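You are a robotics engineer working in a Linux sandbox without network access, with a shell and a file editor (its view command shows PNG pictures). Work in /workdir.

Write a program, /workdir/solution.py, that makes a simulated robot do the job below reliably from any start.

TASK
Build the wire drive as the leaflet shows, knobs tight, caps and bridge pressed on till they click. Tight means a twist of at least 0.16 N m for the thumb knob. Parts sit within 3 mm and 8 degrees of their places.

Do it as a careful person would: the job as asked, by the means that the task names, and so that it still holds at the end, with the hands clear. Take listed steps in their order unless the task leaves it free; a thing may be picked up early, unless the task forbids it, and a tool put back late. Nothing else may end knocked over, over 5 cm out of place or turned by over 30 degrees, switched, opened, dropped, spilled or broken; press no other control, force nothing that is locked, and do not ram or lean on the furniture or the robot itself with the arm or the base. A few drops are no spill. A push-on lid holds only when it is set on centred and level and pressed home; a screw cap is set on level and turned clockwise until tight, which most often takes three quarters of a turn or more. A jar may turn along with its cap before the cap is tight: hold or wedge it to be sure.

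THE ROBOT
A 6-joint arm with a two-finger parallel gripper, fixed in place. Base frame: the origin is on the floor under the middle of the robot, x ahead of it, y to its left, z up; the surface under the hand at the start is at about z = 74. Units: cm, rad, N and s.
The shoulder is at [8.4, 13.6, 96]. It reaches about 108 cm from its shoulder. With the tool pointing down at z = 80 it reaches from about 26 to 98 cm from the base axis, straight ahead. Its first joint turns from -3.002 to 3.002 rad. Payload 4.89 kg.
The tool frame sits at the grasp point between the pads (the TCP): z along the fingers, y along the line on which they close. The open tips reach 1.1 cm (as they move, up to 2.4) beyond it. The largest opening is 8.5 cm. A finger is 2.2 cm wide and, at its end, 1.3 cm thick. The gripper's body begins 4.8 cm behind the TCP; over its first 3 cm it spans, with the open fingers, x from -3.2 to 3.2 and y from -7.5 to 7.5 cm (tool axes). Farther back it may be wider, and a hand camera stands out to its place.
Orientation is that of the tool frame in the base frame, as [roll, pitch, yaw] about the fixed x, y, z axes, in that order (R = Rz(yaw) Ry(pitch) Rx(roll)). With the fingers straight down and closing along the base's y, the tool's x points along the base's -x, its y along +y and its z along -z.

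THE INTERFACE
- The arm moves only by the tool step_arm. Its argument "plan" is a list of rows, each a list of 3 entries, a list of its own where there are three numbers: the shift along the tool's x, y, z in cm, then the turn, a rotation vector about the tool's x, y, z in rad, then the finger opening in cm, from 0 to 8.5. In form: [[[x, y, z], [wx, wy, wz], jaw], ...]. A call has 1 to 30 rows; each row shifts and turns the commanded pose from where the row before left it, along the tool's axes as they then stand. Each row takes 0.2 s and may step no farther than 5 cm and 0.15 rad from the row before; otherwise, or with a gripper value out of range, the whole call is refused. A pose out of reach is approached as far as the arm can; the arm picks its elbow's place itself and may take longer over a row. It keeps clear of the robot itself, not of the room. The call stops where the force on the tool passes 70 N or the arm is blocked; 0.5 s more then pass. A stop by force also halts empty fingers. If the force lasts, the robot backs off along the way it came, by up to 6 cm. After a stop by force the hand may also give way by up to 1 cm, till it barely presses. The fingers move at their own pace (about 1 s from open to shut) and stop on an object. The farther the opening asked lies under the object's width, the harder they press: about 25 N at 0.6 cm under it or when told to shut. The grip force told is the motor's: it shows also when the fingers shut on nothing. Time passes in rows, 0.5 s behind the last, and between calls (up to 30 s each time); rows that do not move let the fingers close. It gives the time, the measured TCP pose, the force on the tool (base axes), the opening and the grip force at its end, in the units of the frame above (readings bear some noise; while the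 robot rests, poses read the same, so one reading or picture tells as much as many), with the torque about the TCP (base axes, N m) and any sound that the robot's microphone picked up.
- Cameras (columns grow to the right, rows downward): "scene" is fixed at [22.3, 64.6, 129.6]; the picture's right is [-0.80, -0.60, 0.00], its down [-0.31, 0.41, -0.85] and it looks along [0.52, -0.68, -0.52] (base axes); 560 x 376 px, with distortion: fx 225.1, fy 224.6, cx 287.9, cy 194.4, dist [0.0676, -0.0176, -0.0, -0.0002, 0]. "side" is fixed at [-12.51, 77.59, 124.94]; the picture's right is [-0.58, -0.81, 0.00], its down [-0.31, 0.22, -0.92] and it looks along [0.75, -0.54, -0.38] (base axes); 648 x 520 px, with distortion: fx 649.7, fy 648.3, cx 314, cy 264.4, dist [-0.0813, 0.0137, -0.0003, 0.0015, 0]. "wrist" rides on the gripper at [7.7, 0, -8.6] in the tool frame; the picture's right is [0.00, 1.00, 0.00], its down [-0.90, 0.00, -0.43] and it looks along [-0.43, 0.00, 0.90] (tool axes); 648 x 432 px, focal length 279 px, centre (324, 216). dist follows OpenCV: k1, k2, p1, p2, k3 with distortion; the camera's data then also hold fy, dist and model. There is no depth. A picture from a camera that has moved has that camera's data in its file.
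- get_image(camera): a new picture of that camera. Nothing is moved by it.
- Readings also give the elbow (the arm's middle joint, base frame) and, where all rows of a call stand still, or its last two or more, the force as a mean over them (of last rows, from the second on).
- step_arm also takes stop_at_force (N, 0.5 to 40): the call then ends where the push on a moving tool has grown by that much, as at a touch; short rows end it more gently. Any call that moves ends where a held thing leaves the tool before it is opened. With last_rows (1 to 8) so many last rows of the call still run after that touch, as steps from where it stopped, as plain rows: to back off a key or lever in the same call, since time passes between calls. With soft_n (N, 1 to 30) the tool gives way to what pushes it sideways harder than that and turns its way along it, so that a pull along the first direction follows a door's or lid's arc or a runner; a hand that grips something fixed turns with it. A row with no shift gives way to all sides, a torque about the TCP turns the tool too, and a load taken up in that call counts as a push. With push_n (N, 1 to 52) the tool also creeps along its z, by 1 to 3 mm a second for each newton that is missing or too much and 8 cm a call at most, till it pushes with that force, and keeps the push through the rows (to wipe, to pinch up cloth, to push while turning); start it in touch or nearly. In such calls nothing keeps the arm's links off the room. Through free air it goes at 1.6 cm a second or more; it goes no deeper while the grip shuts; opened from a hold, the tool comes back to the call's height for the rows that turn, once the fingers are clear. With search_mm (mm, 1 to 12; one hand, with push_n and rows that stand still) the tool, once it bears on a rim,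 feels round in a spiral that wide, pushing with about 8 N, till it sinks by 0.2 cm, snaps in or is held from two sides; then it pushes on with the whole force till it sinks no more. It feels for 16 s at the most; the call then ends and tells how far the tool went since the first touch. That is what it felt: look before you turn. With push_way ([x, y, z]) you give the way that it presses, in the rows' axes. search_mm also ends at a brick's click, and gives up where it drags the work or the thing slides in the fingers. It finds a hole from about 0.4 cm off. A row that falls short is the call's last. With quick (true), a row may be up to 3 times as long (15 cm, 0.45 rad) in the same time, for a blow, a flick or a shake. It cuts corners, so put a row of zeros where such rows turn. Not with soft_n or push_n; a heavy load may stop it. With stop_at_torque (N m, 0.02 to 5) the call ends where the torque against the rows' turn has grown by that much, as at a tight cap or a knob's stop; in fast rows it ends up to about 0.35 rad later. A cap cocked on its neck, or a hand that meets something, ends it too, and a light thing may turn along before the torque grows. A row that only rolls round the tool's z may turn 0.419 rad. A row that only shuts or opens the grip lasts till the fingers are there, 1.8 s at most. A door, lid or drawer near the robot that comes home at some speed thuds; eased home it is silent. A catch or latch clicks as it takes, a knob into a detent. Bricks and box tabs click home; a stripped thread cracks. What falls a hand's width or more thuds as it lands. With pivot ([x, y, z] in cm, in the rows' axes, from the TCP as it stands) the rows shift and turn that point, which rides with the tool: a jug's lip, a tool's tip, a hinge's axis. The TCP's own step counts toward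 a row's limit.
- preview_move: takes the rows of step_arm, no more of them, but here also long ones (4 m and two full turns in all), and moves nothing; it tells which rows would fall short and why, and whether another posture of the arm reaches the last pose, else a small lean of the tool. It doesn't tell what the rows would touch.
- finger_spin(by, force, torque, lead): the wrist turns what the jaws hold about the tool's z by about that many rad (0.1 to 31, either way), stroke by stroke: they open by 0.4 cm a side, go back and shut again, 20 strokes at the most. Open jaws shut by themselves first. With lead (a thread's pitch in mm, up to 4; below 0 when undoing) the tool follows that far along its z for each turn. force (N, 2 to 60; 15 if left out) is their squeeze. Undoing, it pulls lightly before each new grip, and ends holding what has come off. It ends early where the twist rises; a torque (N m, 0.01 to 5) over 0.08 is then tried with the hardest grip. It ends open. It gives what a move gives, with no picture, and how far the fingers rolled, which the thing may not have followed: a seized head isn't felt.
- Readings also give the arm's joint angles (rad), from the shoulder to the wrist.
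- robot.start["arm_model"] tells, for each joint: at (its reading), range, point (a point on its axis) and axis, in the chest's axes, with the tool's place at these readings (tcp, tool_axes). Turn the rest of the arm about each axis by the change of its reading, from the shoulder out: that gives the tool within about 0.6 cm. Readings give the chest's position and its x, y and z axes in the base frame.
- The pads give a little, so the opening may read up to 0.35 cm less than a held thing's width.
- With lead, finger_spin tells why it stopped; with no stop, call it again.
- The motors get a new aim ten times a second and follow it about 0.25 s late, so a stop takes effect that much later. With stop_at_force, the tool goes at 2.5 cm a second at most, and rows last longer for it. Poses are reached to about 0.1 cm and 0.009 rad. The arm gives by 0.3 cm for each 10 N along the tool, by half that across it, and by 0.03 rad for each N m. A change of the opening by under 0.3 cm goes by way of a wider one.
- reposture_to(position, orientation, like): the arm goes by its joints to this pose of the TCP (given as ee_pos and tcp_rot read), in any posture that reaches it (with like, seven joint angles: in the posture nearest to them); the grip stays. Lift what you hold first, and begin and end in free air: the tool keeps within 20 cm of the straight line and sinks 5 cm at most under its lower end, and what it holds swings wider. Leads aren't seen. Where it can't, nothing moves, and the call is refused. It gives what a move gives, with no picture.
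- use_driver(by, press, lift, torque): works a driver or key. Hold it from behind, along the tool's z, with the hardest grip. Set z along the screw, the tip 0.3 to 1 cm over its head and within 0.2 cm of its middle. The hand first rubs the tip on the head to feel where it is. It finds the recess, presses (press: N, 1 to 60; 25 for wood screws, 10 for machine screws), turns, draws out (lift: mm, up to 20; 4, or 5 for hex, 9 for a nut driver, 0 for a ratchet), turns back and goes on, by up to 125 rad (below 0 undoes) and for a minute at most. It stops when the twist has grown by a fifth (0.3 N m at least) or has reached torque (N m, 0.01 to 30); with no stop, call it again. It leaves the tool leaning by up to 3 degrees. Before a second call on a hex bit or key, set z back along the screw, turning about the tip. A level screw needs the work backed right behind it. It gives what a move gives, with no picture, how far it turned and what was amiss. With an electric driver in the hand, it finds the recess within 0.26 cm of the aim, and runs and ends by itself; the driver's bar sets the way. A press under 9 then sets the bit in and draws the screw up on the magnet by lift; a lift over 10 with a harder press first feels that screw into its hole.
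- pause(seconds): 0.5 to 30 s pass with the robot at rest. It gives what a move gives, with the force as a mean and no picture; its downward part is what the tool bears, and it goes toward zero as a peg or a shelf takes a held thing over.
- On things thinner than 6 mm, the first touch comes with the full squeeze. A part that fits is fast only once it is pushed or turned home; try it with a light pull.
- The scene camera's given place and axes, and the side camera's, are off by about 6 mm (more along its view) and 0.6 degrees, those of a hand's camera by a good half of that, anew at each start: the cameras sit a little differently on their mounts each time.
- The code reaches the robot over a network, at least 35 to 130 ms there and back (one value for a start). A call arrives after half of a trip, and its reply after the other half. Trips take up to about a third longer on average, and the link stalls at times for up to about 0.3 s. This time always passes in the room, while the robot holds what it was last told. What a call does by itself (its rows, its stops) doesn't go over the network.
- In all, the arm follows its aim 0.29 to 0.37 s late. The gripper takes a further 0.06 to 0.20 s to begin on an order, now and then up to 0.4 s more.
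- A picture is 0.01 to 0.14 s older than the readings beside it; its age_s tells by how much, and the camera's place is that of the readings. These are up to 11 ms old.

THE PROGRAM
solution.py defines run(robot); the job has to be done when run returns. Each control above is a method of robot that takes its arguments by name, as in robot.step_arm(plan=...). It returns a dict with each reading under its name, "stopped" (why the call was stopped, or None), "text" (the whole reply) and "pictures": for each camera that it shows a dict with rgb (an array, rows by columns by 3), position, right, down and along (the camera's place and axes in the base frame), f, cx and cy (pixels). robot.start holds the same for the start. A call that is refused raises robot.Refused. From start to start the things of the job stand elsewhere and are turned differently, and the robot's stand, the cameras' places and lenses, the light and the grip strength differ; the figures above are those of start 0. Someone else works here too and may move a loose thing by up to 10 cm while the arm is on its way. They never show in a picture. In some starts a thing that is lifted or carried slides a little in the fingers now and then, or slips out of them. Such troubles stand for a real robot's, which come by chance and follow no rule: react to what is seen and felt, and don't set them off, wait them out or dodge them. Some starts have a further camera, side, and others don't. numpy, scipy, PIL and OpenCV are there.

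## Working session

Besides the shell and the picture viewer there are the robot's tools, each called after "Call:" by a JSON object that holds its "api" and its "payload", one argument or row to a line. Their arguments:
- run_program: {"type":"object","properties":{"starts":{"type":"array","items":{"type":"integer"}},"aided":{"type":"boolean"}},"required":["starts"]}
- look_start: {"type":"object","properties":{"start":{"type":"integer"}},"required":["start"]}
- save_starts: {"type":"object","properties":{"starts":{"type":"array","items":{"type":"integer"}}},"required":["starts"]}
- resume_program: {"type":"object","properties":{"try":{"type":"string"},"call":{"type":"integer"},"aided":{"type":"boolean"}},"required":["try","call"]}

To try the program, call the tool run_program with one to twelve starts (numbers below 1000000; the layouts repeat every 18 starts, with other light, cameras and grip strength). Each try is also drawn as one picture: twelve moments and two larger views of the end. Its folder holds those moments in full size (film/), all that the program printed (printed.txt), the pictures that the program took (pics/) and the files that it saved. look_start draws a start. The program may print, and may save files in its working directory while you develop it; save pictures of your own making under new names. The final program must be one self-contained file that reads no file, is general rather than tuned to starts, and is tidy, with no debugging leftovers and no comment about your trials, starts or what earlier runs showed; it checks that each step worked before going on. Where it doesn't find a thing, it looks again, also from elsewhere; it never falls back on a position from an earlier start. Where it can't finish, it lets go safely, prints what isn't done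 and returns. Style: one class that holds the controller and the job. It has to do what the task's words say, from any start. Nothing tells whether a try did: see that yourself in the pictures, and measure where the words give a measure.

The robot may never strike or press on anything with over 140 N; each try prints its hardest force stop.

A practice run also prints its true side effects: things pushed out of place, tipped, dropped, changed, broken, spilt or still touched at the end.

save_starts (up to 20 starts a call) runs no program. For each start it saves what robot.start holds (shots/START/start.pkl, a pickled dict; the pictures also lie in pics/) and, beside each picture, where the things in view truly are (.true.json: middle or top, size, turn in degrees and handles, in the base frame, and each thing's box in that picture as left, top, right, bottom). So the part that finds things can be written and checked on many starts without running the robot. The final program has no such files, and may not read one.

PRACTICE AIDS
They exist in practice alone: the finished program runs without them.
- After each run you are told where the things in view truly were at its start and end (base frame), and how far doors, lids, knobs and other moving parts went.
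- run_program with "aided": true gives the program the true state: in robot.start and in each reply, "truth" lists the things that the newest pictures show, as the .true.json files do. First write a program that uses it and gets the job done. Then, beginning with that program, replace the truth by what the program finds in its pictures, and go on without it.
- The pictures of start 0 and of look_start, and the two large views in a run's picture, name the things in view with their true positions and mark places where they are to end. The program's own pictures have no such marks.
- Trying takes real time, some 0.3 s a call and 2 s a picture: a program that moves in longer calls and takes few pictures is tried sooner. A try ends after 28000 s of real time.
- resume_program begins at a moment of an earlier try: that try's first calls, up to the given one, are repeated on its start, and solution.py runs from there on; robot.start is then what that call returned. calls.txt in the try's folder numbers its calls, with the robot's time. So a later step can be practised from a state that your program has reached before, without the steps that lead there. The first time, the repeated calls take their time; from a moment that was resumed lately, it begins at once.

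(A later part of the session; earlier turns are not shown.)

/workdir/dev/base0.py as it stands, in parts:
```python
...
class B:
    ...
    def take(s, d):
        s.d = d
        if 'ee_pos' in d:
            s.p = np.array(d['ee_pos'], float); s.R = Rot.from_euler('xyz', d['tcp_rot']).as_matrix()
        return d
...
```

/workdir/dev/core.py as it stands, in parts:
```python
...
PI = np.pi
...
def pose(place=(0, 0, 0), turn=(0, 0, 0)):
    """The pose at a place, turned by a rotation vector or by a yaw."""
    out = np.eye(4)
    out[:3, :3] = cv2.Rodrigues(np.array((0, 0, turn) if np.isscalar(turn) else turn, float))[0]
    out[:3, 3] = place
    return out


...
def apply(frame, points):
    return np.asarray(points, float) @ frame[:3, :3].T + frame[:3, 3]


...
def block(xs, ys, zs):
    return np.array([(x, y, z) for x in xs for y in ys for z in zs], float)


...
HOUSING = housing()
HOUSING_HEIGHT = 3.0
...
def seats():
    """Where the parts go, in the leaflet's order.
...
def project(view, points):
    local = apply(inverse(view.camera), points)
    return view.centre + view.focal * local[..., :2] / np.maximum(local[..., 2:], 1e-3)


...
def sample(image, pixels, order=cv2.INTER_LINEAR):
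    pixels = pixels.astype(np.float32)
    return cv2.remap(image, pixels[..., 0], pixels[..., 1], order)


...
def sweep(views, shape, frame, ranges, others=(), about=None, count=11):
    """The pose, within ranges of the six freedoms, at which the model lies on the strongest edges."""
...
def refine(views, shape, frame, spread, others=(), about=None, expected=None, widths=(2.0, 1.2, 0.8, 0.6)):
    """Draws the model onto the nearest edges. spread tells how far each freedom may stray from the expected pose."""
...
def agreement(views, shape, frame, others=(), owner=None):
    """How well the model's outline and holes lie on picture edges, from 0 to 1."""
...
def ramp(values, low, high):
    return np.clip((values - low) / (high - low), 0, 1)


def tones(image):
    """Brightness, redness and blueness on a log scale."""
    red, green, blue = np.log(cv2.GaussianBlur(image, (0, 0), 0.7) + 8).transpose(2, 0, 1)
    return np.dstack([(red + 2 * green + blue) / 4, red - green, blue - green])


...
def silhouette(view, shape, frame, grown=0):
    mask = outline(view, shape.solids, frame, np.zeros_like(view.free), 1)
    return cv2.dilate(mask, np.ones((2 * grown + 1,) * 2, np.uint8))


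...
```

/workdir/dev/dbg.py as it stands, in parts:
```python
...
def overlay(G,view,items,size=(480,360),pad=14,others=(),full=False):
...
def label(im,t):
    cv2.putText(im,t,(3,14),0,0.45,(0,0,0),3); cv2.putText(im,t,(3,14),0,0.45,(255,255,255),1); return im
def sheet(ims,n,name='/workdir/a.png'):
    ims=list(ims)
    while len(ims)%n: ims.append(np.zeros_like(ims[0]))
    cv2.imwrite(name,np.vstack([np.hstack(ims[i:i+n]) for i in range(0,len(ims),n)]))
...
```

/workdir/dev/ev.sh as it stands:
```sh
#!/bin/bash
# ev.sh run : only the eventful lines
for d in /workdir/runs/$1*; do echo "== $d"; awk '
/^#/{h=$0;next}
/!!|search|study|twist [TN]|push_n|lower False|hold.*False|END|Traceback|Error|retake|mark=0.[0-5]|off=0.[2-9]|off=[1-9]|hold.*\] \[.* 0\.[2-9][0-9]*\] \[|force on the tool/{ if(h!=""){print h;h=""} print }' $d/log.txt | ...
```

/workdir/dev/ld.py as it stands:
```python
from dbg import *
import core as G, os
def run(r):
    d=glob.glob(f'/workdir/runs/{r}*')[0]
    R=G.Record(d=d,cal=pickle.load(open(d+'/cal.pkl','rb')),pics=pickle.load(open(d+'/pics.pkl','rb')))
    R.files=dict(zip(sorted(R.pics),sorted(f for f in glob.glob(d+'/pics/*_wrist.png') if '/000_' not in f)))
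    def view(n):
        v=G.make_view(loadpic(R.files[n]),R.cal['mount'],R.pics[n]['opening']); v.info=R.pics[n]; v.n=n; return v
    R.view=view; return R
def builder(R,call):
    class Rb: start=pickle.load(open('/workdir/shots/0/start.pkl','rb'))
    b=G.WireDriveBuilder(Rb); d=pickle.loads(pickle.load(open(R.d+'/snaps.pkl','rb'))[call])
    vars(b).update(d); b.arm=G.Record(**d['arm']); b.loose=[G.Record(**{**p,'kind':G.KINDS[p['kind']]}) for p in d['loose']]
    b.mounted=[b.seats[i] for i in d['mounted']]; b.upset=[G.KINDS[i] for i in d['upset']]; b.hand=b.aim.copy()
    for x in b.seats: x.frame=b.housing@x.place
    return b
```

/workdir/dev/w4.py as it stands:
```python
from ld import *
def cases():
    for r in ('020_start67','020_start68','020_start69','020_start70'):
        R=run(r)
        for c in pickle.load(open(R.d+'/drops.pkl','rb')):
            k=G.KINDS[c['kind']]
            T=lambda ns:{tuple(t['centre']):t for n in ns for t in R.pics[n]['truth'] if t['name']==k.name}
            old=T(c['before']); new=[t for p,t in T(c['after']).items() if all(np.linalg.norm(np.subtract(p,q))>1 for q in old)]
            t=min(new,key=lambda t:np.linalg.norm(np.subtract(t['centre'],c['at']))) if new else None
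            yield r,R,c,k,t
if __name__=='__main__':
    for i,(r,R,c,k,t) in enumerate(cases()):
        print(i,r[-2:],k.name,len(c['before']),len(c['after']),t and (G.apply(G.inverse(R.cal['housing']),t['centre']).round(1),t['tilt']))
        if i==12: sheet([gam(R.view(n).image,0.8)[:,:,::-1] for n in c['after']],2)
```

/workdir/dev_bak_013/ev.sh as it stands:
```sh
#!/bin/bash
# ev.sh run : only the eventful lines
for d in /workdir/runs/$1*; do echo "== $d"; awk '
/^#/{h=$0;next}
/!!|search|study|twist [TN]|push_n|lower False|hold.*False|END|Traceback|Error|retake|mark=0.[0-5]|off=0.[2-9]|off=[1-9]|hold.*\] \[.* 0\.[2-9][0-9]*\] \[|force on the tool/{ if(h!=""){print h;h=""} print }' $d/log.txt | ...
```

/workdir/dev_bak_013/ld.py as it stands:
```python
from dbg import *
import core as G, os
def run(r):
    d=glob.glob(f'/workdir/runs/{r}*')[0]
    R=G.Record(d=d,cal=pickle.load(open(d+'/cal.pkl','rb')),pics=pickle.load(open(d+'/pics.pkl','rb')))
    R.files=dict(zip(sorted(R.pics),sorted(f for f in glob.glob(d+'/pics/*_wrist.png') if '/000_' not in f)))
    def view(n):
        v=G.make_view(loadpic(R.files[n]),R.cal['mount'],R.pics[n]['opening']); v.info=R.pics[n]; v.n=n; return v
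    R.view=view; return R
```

Call:
{"api": "run_program", "payload": {
  "starts": [80,81,82,83,84,85,86,87],
  "aided": false
}}

```text
start 80: the program ran to its end; ended at 1137 s after 409 calls; force stops 0; side effects: none; picture: runs/021_start80/film.png
truly, at the start (base frame, cm): inlet guide middle [71.6, 38.3, 75.3], turned 100.0 degrees; middle guide middle [70.6, -38.6, 75.3], turned 31.0 degrees; outlet guide middle [53.9, -19.2, 75.3], turned -67.0 degrees; drive roll middle [78.4, 15.5, 74.6], turned 141.0 degrees; left red arm middle [70.8, 47.4, 75.7], turned -162.0 degrees; pressure roll middle [49.3, 24.8, 74.6], turned 105.0 degrees; tensioner middle [80.0, 59.3, 74.9], turned 62.0 degrees; drive roll middle [60.9, -8.7, 74.6], turned 51.0 degrees; right red arm middle [76.8, -22.2, 75.7], turned -104.0 degrees; pressure roll middle [75.5, -8.2, 74.6], turned -150.0 degrees; tensioner middle [69.7, -22.6, 74.9], turned -164.0 degrees; thumb knob middle [50.8, 46.7, 75.0], turned -36.0 degrees; yellow cap middle [60.1, 21.9, 74.6], turned 171.0 degrees; thumb knob middle [90.8, -15.3, 75.0], turned 175.0 degrees; yellow cap middle [73.8, -0.3, 74.6], turned -164.0 degrees; green bridge middle [54.5, 3.4, 74.8], turned -124.0 degrees
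truly, at the end (base frame, cm): inlet guide middle [66.7, 19.9, 78.3], turned -90.0 degrees; middle guide middle [66.7, 10.0, 78.3], turned 90.0 degrees; outlet guide middle [66.7, 0.1, 78.3], turned 90.0 degrees; drive roll middle [64.6, 14.5, 78.6], turned 149.0 degrees; left red arm middle [69.2, 15.0, 78.7], turned -90.0 degrees; pressure roll middle [68.7, 5.5, 78.6], turned 66.0 degrees; tensioner middle [69.3, 1.4, 79.6], turned -90.0 degrees; drive roll middle [64.7, 5.5, 78.6], turned 88.0 degrees; right red arm middle [69.2, 5.0, 78.7], turned -90.0 degrees; pressure roll middle [68.7, 14.5, 78.6], turned 177.0 degrees; tensioner middle [69.3, 18.6, 79.6], turned -90.0 degrees; thumb knob middle [64.7, 5.5, 80.2], turned -60.0 degrees; yellow cap middle [68.8, 5.5, 79.9], turned -138.0 degrees; thumb knob middle [64.7, 14.5, 80.2], turned 110.0 degrees; yellow cap middle [68.8, 14.5, 79.9], turned 146.0 degrees; green bridge middle [69.5, 10.0, 79.7], turned -90.0 degrees
The wire drive is built.

start 81: the program ran to its end; ended at 1106 s after 427 calls; force stops 0; side effects: none; picture: runs/021_start81/film.png
truly, at the start (base frame, cm): inlet guide middle [74.8, 39.6, 75.3], turned 59.0 degrees; middle guide middle [78.5, -5.2, 75.3], turned -155.0 degrees; outlet guide middle [56.2, 9.8, 75.3], turned -165.0 degrees; drive roll middle [80.6, 6.5, 74.6], turned 179.0 degrees; left red arm middle [80.6, 58.5, 75.7], turned 37.0 degrees; pressure roll middle [80.9, 28.1, 74.6], turned -90.0 degrees; tensioner middle [55.7, 55.0, 74.9], turned -120.0 degrees; drive roll middle [89.0, -19.4, 74.6], turned 109.0 degrees; right red arm middle [59.7, -9.3, 75.7], turned 133.0 degrees; pressure roll middle [69.0, -19.5, 74.6], turned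 9.0 degrees; tensioner middle [51.7, -31.1, 74.9], turned -133.0 degrees; thumb knob middle [65.0, 41.8, 75.0], turned -21.0 degrees; yellow cap middle [54.6, 35.5, 74.6], turned -6.0 degrees; thumb knob middle [67.5, -28.3, 75.0], turned 134.0 degrees; yellow cap middle [75.3, 1.5, 74.6], turned 177.0 degrees; green bridge middle [74.5, 20.4, 74.8], turned -61.0 degrees
truly, at the end (base frame, cm): inlet guide middle [66.7, 24.9, 78.3], turned -90.0 degrees; middle guide middle [66.7, 15.0, 78.3], turned -90.0 degrees; outlet guide middle [66.7, 5.1, 78.3], turned 91.0 degrees; drive roll middle [64.6, 19.5, 78.6], turned -150.0 degrees; left red arm middle [69.2, 20.0, 78.7], turned -90.0 degrees; pressure roll middle [68.8, 19.5, 78.6], turned -137.0 degrees; tensioner middle [69.3, 23.7, 79.6], turned -90.0 degrees; drive roll middle [64.7, 10.5, 78.6], turned 150.0 degrees; right red arm middle [69.3, 10.0, 78.7], turned -90.0 degrees; pressure roll middle [68.8, 10.5, 78.6], turned 17.0 degrees; tensioner middle [69.3, 6.4, 79.6], turned -90.0 degrees; thumb knob middle [64.7, 19.5, 80.2], turned -135.0 degrees; yellow cap middle [68.8, 10.5, 79.9], turned -106.0 degrees; thumb knob middle [64.7, 10.5, 80.2], turned 117.0 degrees; yellow cap middle [68.8, 19.5, 79.9], turned 117.0 degrees; green bridge middle [69.5, 15.0, 79.7], turned -90.0 degrees
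The wire drive is built.

start 82: the program ran to its end; ended at 1144 s after 423 calls; force stops 0; side effects: none; picture: runs/021_start82/film.png
truly, at the start (base frame, cm): inlet guide middle [57.9, 59.4, 75.3], turned -3.0 degrees; middle guide middle [54.7, 4.5, 75.3], turned 74.0 degrees; outlet guide middle [62.3, -38.3, 75.3], turned -169.0 degrees; drive roll middle [70.4, 12.4, 74.6], turned 107.0 degrees; left red arm middle [88.5, 48.1, 75.7], turned 77.0 degrees; pressure roll middle [45.5, 11.9, 74.6], turned 141.0 degrees; tensioner middle [58.0, 45.2, 74.9], turned 45.0 degrees; drive roll middle [71.5, 24.2, 74.6], turned 105.0 degrees; right red arm middle [77.4, -14.9, 75.7], turned 160.0 degrees; pressure roll middle [58.0, -11.6, 74.6], turned 150.0 degrees; tensioner middle [49.0, -26.0, 74.9], turned -179.0 degrees; thumb knob middle [73.6, 32.0, 75.0], turned -141.0 degrees; yellow cap middle [55.6, 55.5, 74.6], turned -128.0 degrees; thumb knob middle [45.7, -15.1, 75.0], turned 43.0 degrees; yellow cap middle [64.2, -26.2, 74.6], turned -102.0 degrees; green bridge middle [69.0, 35.7, 74.8], turned 102.0 degrees
truly, at the end (base frame, cm): inlet guide middle [61.7, 19.9, 78.3], turned -90.0 degrees; middle guide middle [61.7, 10.0, 78.3], turned 90.0 degrees; outlet guide middle [61.7, 0.1, 78.3], turned 90.0 degrees; drive roll middle [59.6, 14.5, 78.6], turned 29.0 degrees; left red arm middle [64.2, 15.0, 78.7], turned -90.0 degrees; pressure roll middle [63.7, 14.5, 78.6], turned 93.0 degrees; tensioner middle [64.3, 1.4, 79.6], turned -90.0 degrees; drive roll middle [59.6, 5.5, 78.6], turned 148.0 degrees; right red arm middle [64.2, 5.0, 78.7], turned -90.0 degrees; pressure roll middle [63.7, 5.5, 78.6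], turned 154.0 degrees; tensioner middle [64.3, 18.6, 79.6], turned -90.0 degrees; thumb knob middle [59.7, 14.5, 80.2], turned 103.0 degrees; yellow cap middle [63.7, 5.5, 79.9], turned 122.0 degrees; thumb knob middle [59.7, 5.5, 80.2], turned 78.0 degrees; yellow cap middle [63.7, 14.5, 79.9], turned -12.0 degrees; green bridge middle [64.5, 10.0, 79.7], turned 90.0 degrees
The wire drive is built.

start 83: the program ran to its end; ended at 1124 s after 427 calls; force stops 0; side effects: none; picture: runs/021_start83/film.png
truly, at the start (base frame, cm): inlet guide middle [82.2, 35.0, 75.3], turned 88.0 degrees; middle guide middle [74.1, -6.9, 75.3], turned 113.0 degrees; outlet guide middle [76.2, -24.3, 75.3], turned 116.0 degrees; drive roll middle [65.8, 43.5, 74.6], turned -171.0 degrees; left red arm middle [45.5, 24.7, 75.7], turned 150.0 degrees; pressure roll middle [71.6, 44.5, 74.6], turned 88.0 degrees; tensioner middle [54.1, 37.6, 74.9], turned 120.0 degrees; drive roll middle [74.8, 21.0, 74.6], turned -27.0 degrees; right red arm middle [48.9, 2.3, 75.7], turned -51.0 degrees; pressure roll middle [85.3, -25.0, 74.6], turned 78.0 degrees; tensioner middle [60.4, -19.8, 74.9], turned 106.0 degrees; thumb knob middle [74.0, 71.0, 75.0], turned 89.0 degrees; yellow cap middle [70.6, 55.0, 74.6], turned 103.0 degrees; thumb knob middle [82.2, -2.1, 75.0], turned 25.0 degrees; yellow cap middle [80.8, 4.8, 74.6], turned 56.0 degrees; green bridge middle [53.9, 46.9, 74.8], turned 165.0 degrees
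truly, at the end (base frame, cm): inlet guide middle [66.7, 24.9, 78.3], turned -90.0 degrees; middle guide middle [66.7, 15.0, 78.3], turned 90.0 degrees; outlet guide middle [66.7, 5.1, 78.3], turned 90.0 degrees; drive roll middle [64.7, 19.5, 78.6], turned 88.0 degrees; left red arm middle [69.1, 20.0, 78.7], turned -90.0 degrees; pressure roll middle [68.7, 19.5, 78.6], turned 21.0 degrees; tensioner middle [69.3, 6.3, 79.6], turned -90.0 degrees; drive roll middle [64.7, 10.5, 78.6], turned -87.0 degrees; right red arm middle [69.3, 10.0, 78.7], turned -90.0 degrees; pressure roll middle [68.8, 10.5, 78.6], turned 82.0 degrees; tensioner middle [69.3, 23.6, 79.6], turned -90.0 degrees; thumb knob middle [64.7, 10.5, 80.2], turned 42.0 degrees; yellow cap middle [68.8, 10.5, 79.9], turned 3.0 degrees; thumb knob middle [64.7, 19.5, 80.2], turned -51.0 degrees; yellow cap middle [68.7, 19.5, 79.9], turned 116.0 degrees; green bridge middle [69.5, 15.0, 79.7], turned 90.0 degrees
The wire drive is built.

start 84: the program ran to its end; ended at 1105 s after 412 calls; force stops 0; side effects: none; picture: runs/021_start84/film.png
truly, at the start (base frame, cm): inlet guide middle [92.2, 27.9, 75.3], turned 78.0 degrees; middle guide middle [85.3, -29.8, 75.3], turned 107.0 degrees; outlet guide middle [74.8, -11.6, 75.3], turned -117.0 degrees; drive roll middle [68.0, 18.0, 74.6], turned 17.0 degrees; left red arm middle [61.3, 21.7, 75.7], turned -86.0 degrees; pressure roll middle [94.4, 57.1, 74.6], turned 5.0 degrees; tensioner middle [58.6, 53.7, 74.9], turned -136.0 degrees; drive roll middle [64.5, -15.2, 74.6], turned 81.0 degrees; right red arm middle [89.2, 3.2, 75.7], turned 117.0 degrees; pressure roll middle [65.9, -25.9, 74.6], turned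 59.0 degrees; tensioner middle [75.7, -27.9, 74.9], turned -40.0 degrees; thumb knob middle [85.5, 26.8, 75.0], turned -179.0 degrees; yellow cap middle [94.1, 43.6, 74.6], turned 108.0 degrees; thumb knob middle [87.6, -17.8, 75.0], turned -180.0 degrees; yellow cap middle [86.3, -8.6, 74.6], turned -12.0 degrees; green bridge middle [84.3, 42.7, 74.8], turned -73.0 degrees
truly, at the end (base frame, cm): inlet guide middle [76.7, 24.9, 78.3], turned -90.0 degrees; middle guide middle [76.7, 15.0, 78.3], turned 90.0 degrees; outlet guide middle [76.7, 5.1, 78.3], turned 90.0 degrees; drive roll middle [74.7, 19.5, 78.6], turned 90.0 degrees; left red arm middle [79.3, 20.0, 78.7], turned -90.0 degrees; pressure roll middle [78.8, 10.5, 78.6], turned -25.0 degrees; tensioner middle [79.3, 6.4, 79.6], turned -89.0 degrees; drive roll middle [74.7, 10.5, 78.6], turned 149.0 degrees; right red arm middle [79.3, 10.0, 78.7], turned -90.0 degrees; pressure roll middle [78.8, 19.5, 78.6], turned 52.0 degrees; tensioner middle [79.3, 23.6, 79.6], turned -90.0 degrees; thumb knob middle [74.7, 19.5, 80.2], turned 148.0 degrees; yellow cap middle [78.8, 10.5, 79.9], turned 138.0 degrees; thumb knob middle [74.6, 10.5, 80.2], turned -143.0 degrees; yellow cap middle [78.8, 19.5, 79.9], turned 57.0 degrees; green bridge middle [79.5, 15.0, 79.7], turned -90.0 degrees
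The wire drive is built.

start 85: the program ran to its end; ended at 1296 s after 481 calls; force stops 0; side effects: none; picture: runs/021_start85/film.png
truly, at the start (base frame, cm): inlet guide middle [45.3, 28.0, 75.3], turned 65.0 degrees; middle guide middle [57.0, 5.1, 75.3], turned 51.0 degrees; outlet guide middle [45.4, 1.4, 75.3], turned 118.0 degrees; drive roll middle [72.3, 34.8, 74.6], turned -111.0 degrees; left red arm middle [63.2, 50.3, 75.7], turned -39.0 degrees; pressure roll middle [67.2, 60.3, 74.6], turned -143.0 degrees; tensioner middle [66.8, 73.4, 74.9], turned 98.0 degrees; drive roll middle [66.0, -20.8, 74.6], turned 74.0 degrees; right red arm middle [90.8, 6.1, 75.7], turned 16.0 degrees; pressure roll middle [78.5, -15.4, 74.6], turned -25.0 degrees; tensioner middle [45.6, -15.5, 74.9], turned 160.0 degrees; thumb knob middle [77.6, 60.3, 75.0], turned -11.0 degrees; yellow cap middle [55.0, 40.0, 74.6], turned 97.0 degrees; thumb knob middle [51.0, 11.3, 75.0], turned 89.0 degrees; yellow cap middle [60.9, -2.0, 74.6], turned -131.0 degrees; green bridge middle [48.4, 55.2, 74.8], turned 54.0 degrees
truly, at the end (base frame, cm): inlet guide middle [61.7, 34.9, 78.3], turned -90.0 degrees; middle guide middle [61.7, 25.0, 78.3], turned 90.0 degrees; outlet guide middle [61.7, 15.1, 78.3], turned 90.0 degrees; drive roll middle [59.7, 29.5, 78.6], turned -151.0 degrees; left red arm middle [64.2, 30.0, 78.7], turned -90.0 degrees; pressure roll middle [63.8, 29.5, 78.6], turned 147.0 degrees; tensioner middle [64.3, 16.4, 79.6], turned -90.0 degrees; drive roll middle [59.6, 20.5, 78.6], turned 148.0 degrees; right red arm middle [64.2, 20.0, 78.7], turned -90.0 degrees; pressure roll middle [63.7, 20.5, 78.6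], turned -25.0 degrees; tensioner middle [64.3, 33.6, 79.6], turned -90.0 degrees; thumb knob middle [59.7, 20.5, 80.2], turned -16.0 degrees; yellow cap middle [63.8, 29.5, 79.9], turned 67.0 degrees; thumb knob middle [59.7, 29.5, 80.2], turned 5.0 degrees; yellow cap middle [63.7, 20.5, 79.9], turned 179.0 degrees; green bridge middle [64.5, 25.0, 79.7], turned -90.0 degrees
the inlet guide slipped out of the fingers
the middle guide slipped out of the fingers
The wire drive is built.

start 86: the program ran to its end; ended at 1293 s after 491 calls; force stops 0; side effects: none; picture: runs/021_start86/film.png
truly, at the start (base frame, cm): inlet guide middle [59.5, 42.2, 75.3], turned 99.0 degrees; middle guide middle [76.1, -16.8, 75.3], turned 29.0 degrees; outlet guide middle [54.5, -34.5, 75.3], turned 23.0 degrees; drive roll middle [48.7, 51.2, 74.6], turned -139.0 degrees; left red arm middle [73.0, 25.0, 75.7], turned -171.0 degrees; pressure roll middle [53.1, 20.3, 74.6], turned -45.0 degrees; tensioner middle [66.4, 57.6, 74.9], turned -10.0 degrees; drive roll middle [46.2, -15.7, 74.6], turned -167.0 degrees; right red arm middle [55.3, -21.3, 75.7], turned 114.0 degrees; pressure roll middle [73.2, -30.7, 74.6], turned -110.0 degrees; tensioner middle [52.6, 5.1, 74.9], turned -12.0 degrees; thumb knob middle [42.9, 28.9, 75.0], turned -36.0 degrees; yellow cap middle [67.6, 33.3, 74.6], turned -37.0 degrees; thumb knob middle [62.8, -13.9, 75.0], turned 1.0 degrees; yellow cap middle [74.8, 6.2, 74.6], turned 141.0 degrees; green bridge middle [87.7, 45.7, 74.8], turned 64.0 degrees
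truly, at the end (base frame, cm): inlet guide middle [61.7, 24.9, 78.3], turned -90.0 degrees; middle guide middle [61.7, 15.0, 78.3], turned 90.0 degrees; outlet guide middle [61.7, 5.1, 78.3], turned 90.0 degrees; drive roll middle [59.7, 10.5, 78.6], turned 90.0 degrees; left red arm middle [64.2, 20.0, 78.7], turned -90.0 degrees; pressure roll middle [63.8, 19.6, 78.6], turned -103.0 degrees; tensioner middle [64.3, 6.4, 79.6], turned -90.0 degrees; drive roll middle [59.7, 19.5, 78.6], turned -90.0 degrees; right red arm middle [64.2, 10.0, 78.7], turned -90.0 degrees; pressure roll middle [63.8, 10.5, 78.6], turned -22.0 degrees; tensioner middle [64.3, 23.6, 79.6], turned -90.0 degrees; thumb knob middle [59.7, 10.5, 80.2], turned -104.0 degrees; yellow cap middle [63.8, 10.5, 79.9], turned -87.0 degrees; thumb knob middle [59.7, 19.5, 80.2], turned -65.0 degrees; yellow cap middle [63.8, 19.5, 79.9], turned -159.0 degrees; green bridge middle [64.5, 15.0, 79.7], turned 90.0 degrees
the drive roll slipped out of the fingers
the pressure roll slipped out of the fingers
the pressure roll slipped out of the fingers
the pressure roll slipped out of the fingers
The wire drive is built.

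start 87: the program ran to its end; ended at 1144 s after 426 calls; force stops 0; side effects: none; picture: runs/021_start87/film.png
truly, at the start (base frame, cm): inlet guide middle [84.7, 30.2, 75.3], turned -70.0 degrees; middle guide middle [78.4, 3.8, 75.3], turned -42.0 degrees; outlet guide middle [78.7, -13.9, 75.3], turned 11.0 degrees; drive roll middle [70.5, 58.1, 74.6], turned -79.0 degrees; left red arm middle [88.3, 41.7, 75.7], turned 107.0 degrees; pressure roll middle [79.7, 40.7, 74.6], turned -175.0 degrees; tensioner middle [59.7, 40.0, 74.9], turned 154.0 degrees; drive roll middle [86.4, -2.0, 74.6], turned -108.0 degrees; right red arm middle [51.9, 9.6, 75.7], turned -129.0 degrees; pressure roll middle [63.4, 15.9, 74.6], turned 110.0 degrees; tensioner middle [67.1, -19.0, 74.9], turned -89.0 degrees; thumb knob middle [62.8, 65.7, 75.0], turned 142.0 degrees; yellow cap middle [67.4, 73.0, 74.6], turned -16.0 degrees; thumb knob middle [51.4, -4.9, 75.0], turned 22.0 degrees; yellow cap middle [78.9, 10.4, 74.6], turned 99.0 degrees; green bridge middle [81.0, 65.0, 74.8], turned 100.0 degrees
truly, at the end (base frame, cm): inlet guide middle [71.7, 34.9, 78.3], turned -90.0 degrees; middle guide middle [71.7, 25.0, 78.3], turned -90.0 degrees; outlet guide middle [71.7, 15.1, 78.3], turned 90.0 degrees; drive roll middle [69.7, 20.5, 78.6], turned -91.0 degrees; left red arm middle [74.3, 30.0, 78.7], turned -90.0 degrees; pressure roll middle [73.8, 20.5, 78.6], turned -171.0 degrees; tensioner middle [74.3, 33.6, 79.6], turned -90.0 degrees; drive roll middle [69.6, 29.5, 78.6], turned -90.0 degrees; right red arm middle [74.2, 20.0, 78.7], turned -90.0 degrees; pressure roll middle [73.8, 29.5, 78.6], turned 67.0 degrees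; tensioner middle [74.3, 16.4, 79.6], turned -90.0 degrees; thumb knob middle [69.7, 20.5, 80.2], turned 74.0 degrees; yellow cap middle [73.8, 20.5, 79.9], turned 4.0 degrees; thumb knob middle [69.7, 29.5, 80.2], turned -44.0 degrees; yellow cap middle [73.8, 29.5, 79.9], turned 68.0 degrees; green bridge middle [74.5, 25.0, 79.7], turned 90.0 degrees
the thumb knob was not between the fingers
The wire drive is built.
```

```bash
cd /workdir/dev; cp -r /workdir/dev /workdir/dev_bak_021; bash ev.sh 021 150 | head -150
```

```text
== /workdir/runs/021_start80
# 373 [<tensioner 8.6>] t 1060.4 cpu 153
END 16 t 1137.3 cpu 169
== /workdir/runs/021_start81
# 234 [<right red arm 1.3>] t 751.7 cpu 75
  study [pic237] + [<pressure roll [34.2  1.2 74.5] up1.0 m1.30>] - []
   twist True [ 0.02 -0.1   0.18] [-4.6, 1.4, 0.4]
# 402 [<tensioner 8.6>] t 1058.8 cpu 129
   . 418 {'push_n': 8, 'search_mm': 3} [-0.06 -0.03  0.  ] F [0.0, 1.2, 0.1] w 1.7 it sank and bears again, or is held from two sides
END 16 t 1105.6 cpu 131
== /workdir/runs/021_start82
# 61 [<middle guide 0.0>] t 143.4 cpu 61
  study [pic75] + [<pressure roll [29.2 21.8 74.5] up1.0 m1.32>] - []
# 235 [<right red arm 1.3>] t 815.7 cpu 125
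   twist True [-0.05 -0.11  0.08] [-3.5, 2.3, 0.2]
# 288 [<pressure roll -4.5>] t 906.9 cpu 128
   . 305 {'push_n': 8, 'search_mm': 3} [ 0.04 -0.1   0.86] F [0.7, 0.4, 2.1] w 3.93 it sank and bears again, or is held from two sides
# 375 [<tensioner -8.6>] t 1055.0 cpu 140
   . 393 {'push_n': 8, 'search_mm': 3} [ 0.05  0.07 -0.02] F [1.4, -1.0, 0.5] w 1.67 it sank and bears again, or is held from two sides
# 401 [<tensioner 8.6>] t 1103.8 cpu 142
END 16 t 1143.9 cpu 143
== /workdir/runs/021_start83
# 367 [<tensioner -8.6>] t 998.4 cpu 91
   . 382 {'push_n': 8, 'search_mm': 3} [0.   0.02 0.  ] F [0.3, 0.4, 0.8] w 1.71 it sank and bears again, or is held from two sides
# 390 [<tensioner 8.6>] t 1042.4 cpu 94
END 16 t 1124.0 cpu 111
== /workdir/runs/021_start84
# 81 [<outlet guide 11.2>] t 174.3 cpu 67
  search 81 [outlet guide]
   study [pic83] + [<outlet guide [ 75.2 -10.9  75.3] up1.0 m1.66>] - []
    study [pic90] + [<outlet guide [ 75.2 -10.9  75.3] up1.0 m1.73>] - []
# 339 [<yellow cap 4.5>] t 968.7 cpu 113
   . 365 {'push_n': 8, 'search_mm': 3} [0.02 0.02 0.02] F [0.2, -0.2, 0.5] w 1.86 it sank and bears again, or is held from two sides
# 388 [<tensioner 8.6>] t 1061.4 cpu 124
END 16 t 1105.2 cpu 126
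== /workdir/runs/021_start85
# 41 [<inlet guide -11.2>] t 72.9 cpu 51
  !! 49 insert the inlet guide slipped out of the fingers [53.17 31.53 86.45] t 118.3 the held thing left the tool
# 50 [<inlet guide -11.2>] t 119.8 cpu 51
  search 50 [inlet guide]
   study [pic52] + [<inlet guide [45.8 25.9 74.5] up0.0 m1.71>] - []
    study [pic59] + [<inlet guide [45.8 26.  74.5] up0.0 m1.76>] - []
   study [pic79] + [<inlet guide [46.1 27.9 75.3] up1.0 m1.82>] - []
# 104 [<middle guide 0.0>] t 262.3 cpu 82
  !! 112 insert the middle guide slipped out of the fingers [57.36  7.33 86.24] t 275.2 the held thing left the tool
# 113 [<middle guide 0.0>] t 276.8 cpu 83
  search 113 [middle guide]
   study [pic115] + [<middle guide [58.1  4.2 74.5] up0.0 m1.56>] - []
    study [pic122] + [<middle guide [58.1  4.2 74.5] up0.0 m1.59>] - []
   study [pic142] + [<middle guide [53.9  2.  75.3] up1.0 m1.54>] - []
# 282 [<left red arm -1.3>] t 939.5 cpu 126
   . 294 {'push_n': 8, 'search_mm': 3} [-0.02 -0.01 -0.01] F [0.0, -0.3, 1.0] w 0.98 it sank and bears again, or is held from two sides
# 448 [<tensioner 8.6>] t 1222.2 cpu 145
END 16 t 1296.4 cpu 158
== /workdir/runs/021_start86
# 108 [<drive roll -4.5>] t 214.1 cpu 61
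  !! 116 insert the drive roll slipped out of the fingers [ 46.76 -13.97  85.53] t 227.2 the held thing left the tool
# 117 [<drive roll -4.5>] t 228.9 cpu 62
  search 117 [drive roll]
   study [pic119] + [<drive roll [ 46.2 -15.7  74.5] up1.0 m1.84>] - []
    study [pic126] + [<drive roll [ 46.2 -15.7  74.5] up1.0 m1.89>] - []
# 155 [<drive roll 4.5>] t 311.2 cpu 70
   study [pic157] + [<drive roll [48.7 51.2 74.5] up1.0 m1.90>] - []
# 202 [<thumb knob 4.5>] t 561.3 cpu 81
  study [pic204] + [<thumb knob [38.9 24.2 75. ] up1.0 m1.82>] - [<thumb knob [42.9 28.9 75. ] up1.0 m1.72>]
# 296 [<pressure roll -4.5>] t 885.4 cpu 97
  !! 305 insert the pressure roll slipped out of the fingers [55.31 20.17 85.6 ] t 902.3 the held thing left the tool
# 306 [<pressure roll -4.5>] t 903.8 cpu 103
  search 306 [pressure roll]
   study [pic308] + [<pressure roll [53.  20.5 74.5] up1.0 m2.02>] - []
    study [pic315] + [<pressure roll [53.  20.5 74.5] up1.0 m2.06>] - []
# 342 [<pressure roll 4.5>] t 990.5 cpu 126
   study [pic345] + [<pressure roll [ 73.2 -30.8  74.5] up1.0 m2.12>] - []
  !! 359 insert the pressure roll slipped out of the fingers [ 69.37 -14.13  85.65] t 1032.0 the held thing left the tool
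# 360 [<pressure roll 4.5>] t 1033.5 cpu 133
  search 360 [pressure roll]
   study [pic362] + [<pressure roll [ 70.9 -22.4  74.5] up1.0 m2.08>] - []
    study [pic369] + [<pressure roll [ 70.9 -22.4  74.5] up1.0 m2.12>] - []
  !! 384 insert the pressure roll slipped out of the fingers [ 68.29 -10.24  85.52] t 1093.2 the held thing left the tool
# 385 [<pressure roll 4.5>] t 1094.7 cpu 143
  search 385 [pressure roll]
   study [pic387] + [<pressure roll [ 70.1 -19.6  74.5] up1.0 m2.07>] - []
    study [pic394] + [<pressure roll [ 70.1 -19.5  74.5] up1.0 m2.08>] - []
# 469 [<tensioner 8.6>] t 1255.2 cpu 162
END 16 t 1293.4 cpu 163
== /workdir/runs/021_start87
# 168 [<thumb knob 4.5>] t 477.6 cpu 68
   !! 174 grasp the thumb knob was not between the fingers [62.74 65.58 76.83] t 487.8 None
# 175 [<thumb knob 4.5>] t 489.4 cpu 69
  search 175 [thumb knob]
   study [pic177] + [<thumb knob [63.4 59.8 75. ] up1.0 m1.81>] - []
    study [pic184] + [<thumb knob [63.4 59.8 75. ] up1.0 m1.78>] - []
# 295 [<pressure roll -4.5>] t 901.9 cpu 112
   . 307 {'push_n': 8, 'search_mm': 3} [-0.06 -0.02  0.77] F [1.6, 0.3, 1.7] w 3.92 it sank and bears again, or is held from two sides
# 402 [<tensioner 8.6>] t 1102.8 cpu 142
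END 16 t 1143.8 cpu 143
```

```bash
cd /workdir/dev; python w4.py
```

```text
0 67 inlet guide 4 4 (array([-4.1, 11. , -1.6]), 0)
1 67 outlet guide 4 4 (array([-4.4,  0.4,  0.8]), 85)
2 67 drive roll 4 4 (array([24.5, -1.8, -2.3]), 0)
3 67 thumb knob 4 4 (array([ -8.5, -15.1,  -1.7]), 95)
4 67 right red arm 4 4 (array([ 2. , -1.6,  2.2]), 18)
5 67 pressure roll 4 4 (array([-1.7, -1.1,  1.7]), 34)
6 67 yellow cap 4 4 (array([-6.9, -1.3,  0.7]), 0)
7 67 tensioner 4 4 (array([ 5.7,  7.1, -0. ]), 31)
8 68 thumb knob 4 4 (array([15.6, 11.4, -2. ]), 0)
9 68 thumb knob 4 4 (array([ 6.1, 17.4, -1.8]), 79)
10 68 left red arm 4 4 (array([10.4,  4.8,  1.8]), 6)
11 68 right red arm 4 4 (array([18.3, -0.4, -1. ]), 15)
12 68 green bridge 4 4 (array([-8. , 14.9, -2.2]), 90)
13 68 pressure roll 4 4 (array([-4.6,  2.3,  0.6]), 180)
14 68 pressure roll 4 4 (array([ 0.1, -0.2,  1.2]), 0)
15 68 yellow cap 4 4 (array([-5.2,  2.8,  1.9]), 180)
16 68 yellow cap 4 4 (array([3.1, 4.9, 0.6]), 0)
17 68 tensioner 4 4 (array([-7.3,  4.2,  0.9]), 7)
18 68 tensioner 4 4 (array([-25.3,   6. ,  -2.3]), 178)
19 69 green bridge 4 4 (array([-28.5,  -4.8,  -2.1]), 180)
20 69 pressure roll 4 4 (array([-0.3, -3.5,  0.7]), 0)
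21 69 pressure roll 4 4 (array([-41.8,   3. ,  -1. ]), 90)
22 69 yellow cap 4 4 (array([ 21.9, -18.5,  -2. ]), 90)
23 69 yellow cap 4 4 (array([  7.3, -10.6,  -2.3]), 180)
24 69 tensioner 4 4 (array([10. ,  4.5,  1.2]), 19)
25 69 tensioner 4 4 (array([-1.3,  8.3, -0.5]), 56)
26 70 yellow cap 4 4 (array([9.1, 1.3, 1.9]), 90)
27 70 yellow cap 4 4 (array([-6.3,  9.1, -2.1]), 90)
28 70 tensioner 4 4 (array([-8.2, -0.8,  2. ]), 13)
29 70 tensioner 4 4 (array([12.8,  8.4, -0.3]), 50)
```

```bash
cd /workdir/dev; cat > w5.py <<'EOF'
from w4 import *
def changes(old,new,housing):
    corners=G.apply(housing,G.block((-12,12),(-5,5),(0.5,)))
    warp=cv2.getPerspectiveTransform(*(G.project(v,corners).astype(np.float32) for v in (old,new)))
    earlier=cv2.warpPerspective(G.tones(old.image),warp,new.free.shape[::-1],borderMode=cv2.BORDER_REPLICATE)
    now=G.tones(new.image)
    now-=np.median((now-earlier)[new.free>0],axis=0)
    k=np.ones((2,2),np.uint8); k=cv2.getStructuringElement(cv2.MORPH_CROSS,(3,3))
    d=np.maximum(now-cv2.dilate(earlier,k),cv2.erode(earlier,k)-now).clip(0)
    return d,np.abs(G.project(old,corners)-G.project(new,corners)).max()
if __name__=='__main__':
    ims=[]
    want=[int(a) for a in sys.argv[1:]]
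    for i,(r,R,c,k,t) in enumerate(cases()):
        if i not in want: continue
        row=[];row2=[]
        for a,b in zip(c['before'],c['after']):
            o,n=R.view(a),R.view(b); d,s=changes(o,n,R.cal['housing'])
            p=G.project(n,np.array(t['centre'])); x,y=int(np.clip(p[0]-80,0,488)),int(np.clip(p[1]-60,0,312))
            cut=lambda im:cv2.resize(im[y:y+120,x:x+160],None,fx=2,fy=2)
            row.append(label(cut(gam(n.image,0.7)[:,:,::-1].copy()),f'{i} {k.name} {s:.1f}px'))
            row2.append(cut(np.clip(d*(500,1500,1500),0,255).astype(np.uint8)))
        ims+=row+row2
    sheet(ims,4)
EOF
python w5.py 13 17
```

```text
(no output)
```

View /workdir/a.png

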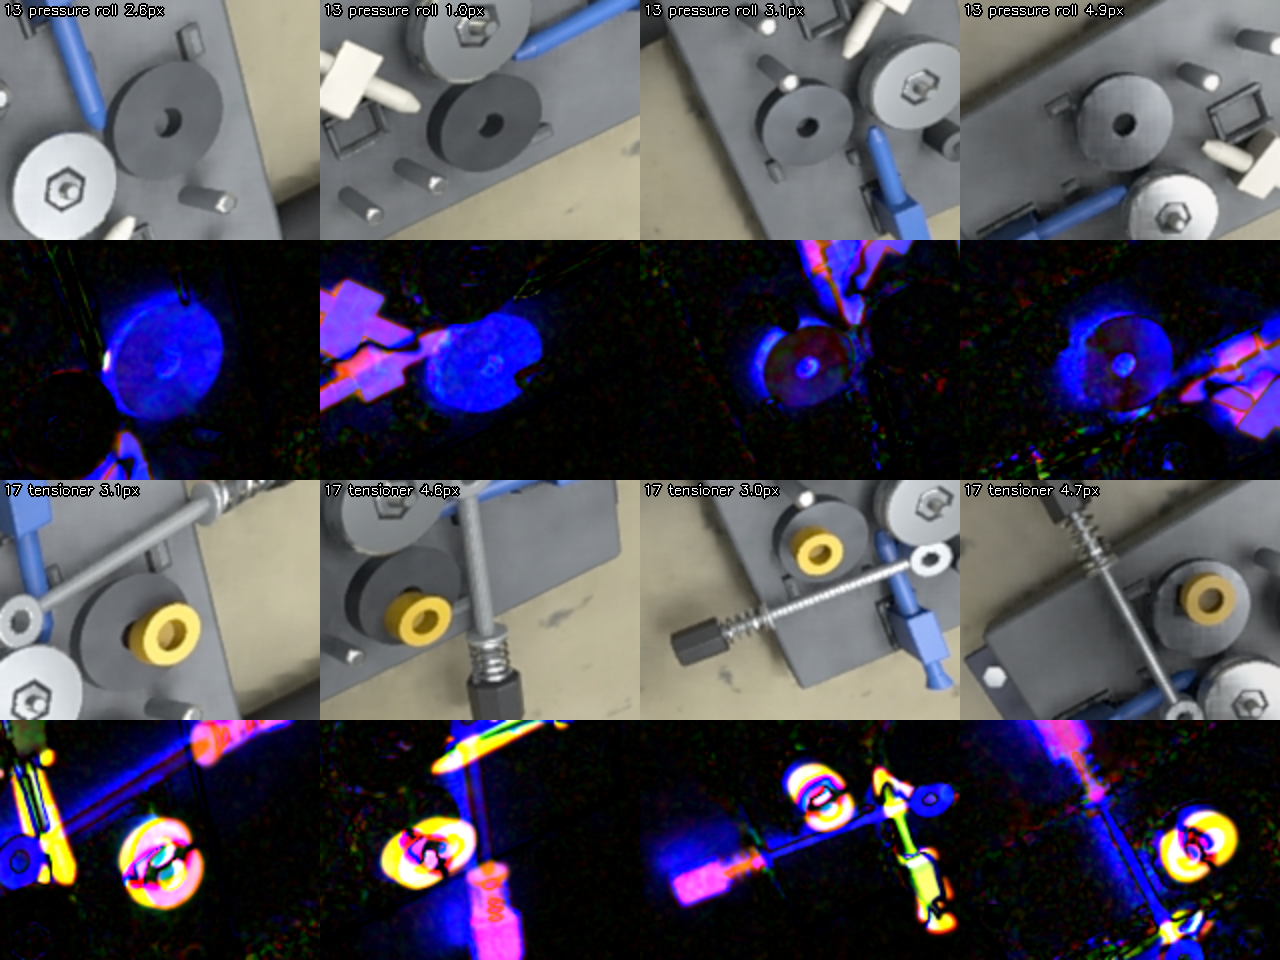

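```bash
cd /workdir/dev; cat > w6.py <<'EOF'
from w4 import *
from core import *
import time
def mark_changes(earlier, later, housing):
    corners, cross = apply(housing, block((-12, 12), (-5, 5), (0.5,))), cv2.getStructuringElement(cv2.MORPH_CROSS, (3, 3))
    for old, new in zip(earlier, later):
        warp = cv2.getPerspectiveTransform(*(project(view, corners).astype(np.float32) for view in (old, new)))
        before, now = cv2.warpPerspective(tones(old.image), warp, new.free.shape[::-1]), tones(new.image)
        now -= np.median((now - before)[new.free > 0], axis=0)
        change = np.maximum(now - cv2.dilate(before, cross), cv2.erode(before, cross) - now).clip(0)
        new.changed = ramp(np.linalg.norm(change * (1, 2, 2), axis=2), 0.04, 0.25).astype(np.float32)

def filling_poses(views, kind, housing):
    grid, corner, rng = 0.2, np.array([-24, -15, -HOUSING_HEIGHT]), np.random.default_rng(0)
    cells = np.stack(np.meshgrid(range(240), range(160), range(50), indexing="ij"), -1)
    world = apply(housing, corner + grid * cells).reshape(240, -1, 3)
    total, count = 0, 0.5
    for view in views:
        pixels = project(view, world)
        seen = sample(view.free, pixels, cv2.INTER_NEAREST)
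        total, count = total + seen * sample(view.changed, pixels), count + seen
    filled = ((total / count) ** 2).reshape(cells.shape[:3])
    filled = np.pad(filled[1:-1, 1:-1, 1:-1], 1)
    points = rng.permutation(kind.points)[:80] - kind.middle
    def merit(places, turns):
        at = np.rint(places[:, None] + points @ turns.as_matrix().transpose(0, 2, 1) / grid).astype(int)
        return filled.take(np.ravel_multi_index(at.T, filled.shape, "clip")).mean(0)
    odds = filled.ravel() ** 3
    places = cells.reshape(-1, 3)[rng.choice(odds.size, 30000, p=odds / odds.sum())].astype(float)
    turns = Rotation.random(len(places), rng)
    best = np.argsort(-merit(places, turns))[:600]
    places, turns = places[best], turns[best]
    merits = merit(places, turns)
    for step in np.geomspace(0.6, 0.05, 250):
        moved = places + rng.normal(0, step / grid / 2, places.shape)
        turned = Rotation.from_rotvec(rng.normal(0, step / kind.radius, places.shape)) * turns
        tried = merit(moved, turned)
        better = tried > merits
        places[better], turns[better], merits[better] = moved[better], turned[better], tried[better]
    frames = []
    for index in np.argsort(-merits):
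        frame = housing @ pose(corner + grid * places[index], turns[index].as_rotvec()) @ pose(-kind.middle)
        if all(apart(kind, frame, other) > 0.6 for other in frames):
            frames.append(frame)
            if len(frames)==24: break
    return frames, merits.max()

def apart(kind, a, b):
    probes = np.array([(0,0,0),(0,0,1.5)]) if kind.symmetry > 2 else kind.corners
    return min(np.linalg.norm(apply(a @ pose(turn=t), probes) - apply(b, probes), axis=1).max() for t in ((0.,PI) if kind.symmetry==2 else (0.,)))

def centre(k,f): return apply(f,(k.corners.min(0)+k.corners.max(0))/2)
if __name__=='__main__':
  want=[int(a) for a in sys.argv[1:]] or [1,4,5,6,7,10,11,13,14,15,16,17,20,24,25,26,28,29]
  ims=[]
  for i,(r,R,c,k,t) in enumerate(cases()):
    if i not in want: continue
    t0=time.time()
    H=R.cal['housing']; old=[R.view(n) for n in c['before']]; new=[R.view(n) for n in c['after']]
    S=seats(); others=[(HOUSING,H)]+[(S[j].kind,H@S[j].place) for j in c['mounted'] if j<5]
    mark_changes(old,new,H); frames,m=filling_poses(new,k,H); t1=time.time()
    res=[]
    for f in frames:
        a=0.4/k.radius
        f0=f
        f=sweep(new,k,f,(0.4,0.4,0.4,a,a,a),others,count=5)
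        f=refine(new,k,f,(1,1,1,.3,.3,.3),others,widths=(3,2,1.2,0.8,0.6))
        ch=np.mean([v.changed[silhouette(v,k,f)*v.free>0].mean() if (silhouette(v,k,f)*v.free).any() else 0 for v in new])
        res.append((agreement(new,k,f,others),ch,f,np.linalg.norm(centre(k,f0)-t['centre'])))
    order=sorted(range(len(res)),key=lambda j:-res[j][0]-0.5*res[j][1])
    print(i,k.name,'tilt',t['tilt'],f'fill {m:.2f} nearest start {min(x[3] for x in res):.1f} t {t1-t0:.1f} {time.time()-t1:.1f}',' | '.join(f'#{j} ag{res[j][0]:.2f} ch{res[j][1]:.2f} err{np.linalg.norm(centre(k,res[j][2])-t["centre"]):.2f} tilt{np.degrees(np.arccos(res[j][2][2,2])):.0f}' for j in order[:3]),flush=True)
    ims+=[label(overlay(G,v,[(k,res[order[0]][2])],(240,160),20),str(i)) for v in new[:2]]
  sheet(ims,6)
EOF
python w6.py
```

```text
1 outlet guide tilt 85 fill 0.78 nearest start 0.2 t 3.6 12.2 #13 ag0.85 ch0.99 err0.22 tilt79 | #3 ag0.85 ch0.99 err0.22 tilt79 | #22 ag0.84 ch0.99 err0.19 tilt86
4 right red arm tilt 18 fill 0.78 nearest start 0.8 t 3.4 16.5 #3 ag0.87 ch1.00 err0.18 tilt18 | #1 ag0.86 ch1.00 err0.19 tilt18 | #5 ag0.76 ch0.99 err2.59 tilt162
5 pressure roll tilt 34 fill 0.77 nearest start 0.4 t 4.1 8.2 #10 ag0.48 ch0.90 err0.17 tilt120 | #19 ag0.47 ch0.91 err0.27 tilt128 | #21 ag0.47 ch0.89 err0.13 tilt52
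6 yellow cap tilt 0 fill 0.79 nearest start 0.0 t 3.3 4.9 #12 ag0.90 ch0.98 err0.03 tilt1 | #4 ag0.90 ch0.98 err0.03 tilt1 | #16 ag0.72 ch0.98 err0.07 tilt16
7 tensioner tilt 31 fill 0.66 nearest start 0.2 t 3.0 14.4 #0 ag0.72 ch0.82 err0.18 tilt41 | #13 ag0.69 ch0.82 err0.23 tilt42 | #23 ag0.68 ch0.81 err0.17 tilt121
10 left red arm tilt 6 fill 0.77 nearest start 0.9 t 3.3 17.0 #4 ag0.78 ch1.00 err2.49 tilt174 | #8 ag0.78 ch1.00 err2.49 tilt174 | #3 ag0.78 ch1.00 err2.49 tilt175
11 right red arm tilt 15 fill 0.60 nearest start 0.7 t 3.8 11.2 #6 ag0.61 ch0.66 err0.36 tilt4 | #13 ag0.57 ch0.63 err0.70 tilt4 | #1 ag0.53 ch0.63 err0.63 tilt4
13 pressure roll tilt 180 fill 0.78 nearest start 0.6 t 3.3 6.7 #22 ag0.87 ch0.80 err0.03 tilt179 | #9 ag0.51 ch0.93 err5.86 tilt104 | #18 ag0.50 ch0.86 err5.97 tilt54
14 pressure roll tilt 0 fill 0.73 nearest start 0.5 t 3.5 7.9 #17 ag0.75 ch0.85 err0.09 tilt1 | #12 ag0.68 ch0.85 err0.15 tilt3 | #19 ag0.57 ch0.85 err0.04 tilt26
15 yellow cap tilt 180 fill 0.79 nearest start 0.0 t 3.6 5.8 #13 ag0.90 ch1.00 err0.12 tilt179 | #4 ag0.89 ch1.00 err0.12 tilt179 | #8 ag0.71 ch1.00 err0.11 tilt15
16 yellow cap tilt 0 fill 0.79 nearest start 0.1 t 3.2 5.6 #10 ag0.81 ch0.99 err0.08 tilt1 | #9 ag0.81 ch0.99 err0.08 tilt1 | #4 ag0.81 ch0.99 err0.08 tilt1
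17 tensioner tilt 7 fill 0.68 nearest start 0.2 t 3.9 19.9 #14 ag0.78 ch0.88 err0.06 tilt7 | #21 ag0.78 ch0.87 err0.05 tilt7 | #11 ag0.72 ch0.88 err0.20 tilt174
20 pressure roll tilt 0 fill 0.65 nearest start 18.1 t 3.0 5.2 #19 ag0.16 ch0.59 err17.94 tilt163 | #13 ag0.16 ch0.59 err17.88 tilt121 | #23 ag0.15 ch0.59 err17.73 tilt137
24 tensioner tilt 19 fill 0.62 nearest start 0.2 t 3.6 17.7 #10 ag0.81 ch0.86 err0.15 tilt18 | #11 ag0.81 ch0.86 err0.16 tilt18 | #8 ag0.76 ch0.85 err0.29 tilt165
25 tensioner tilt 56 fill 0.77 nearest start 0.2 t 3.8 17.0 #0 ag0.81 ch0.97 err0.13 tilt56 | #5 ag0.81 ch0.97 err0.13 tilt57 | #8 ag0.72 ch0.95 err0.18 tilt37
26 yellow cap tilt 90 fill 0.79 nearest start 0.1 t 3.8 5.3 #0 ag0.78 ch1.00 err0.10 tilt92 | #1 ag0.75 ch1.00 err0.06 tilt87 | #12 ag0.60 ch0.92 err0.33 tilt26
28 tensioner tilt 13 fill 0.60 nearest start 1.1 t 3.2 15.2 #14 ag0.58 ch0.79 err0.60 tilt93 | #9 ag0.57 ch0.80 err0.62 tilt128 | #11 ag0.50 ch0.52 err4.80 tilt66
29 tensioner tilt 50 fill 0.62 nearest start 0.2 t 4.0 14.9 #7 ag0.80 ch0.83 err0.19 tilt49 | #1 ag0.78 ch0.84 err0.20 tilt49 | #3 ag0.70 ch0.81 err0.17 tilt93
```

```bash
cd /workdir/dev; python w5.py 5 20; cp ../a.png ../b.png;  python w5.py 10 28
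```

```text
(no output)
```

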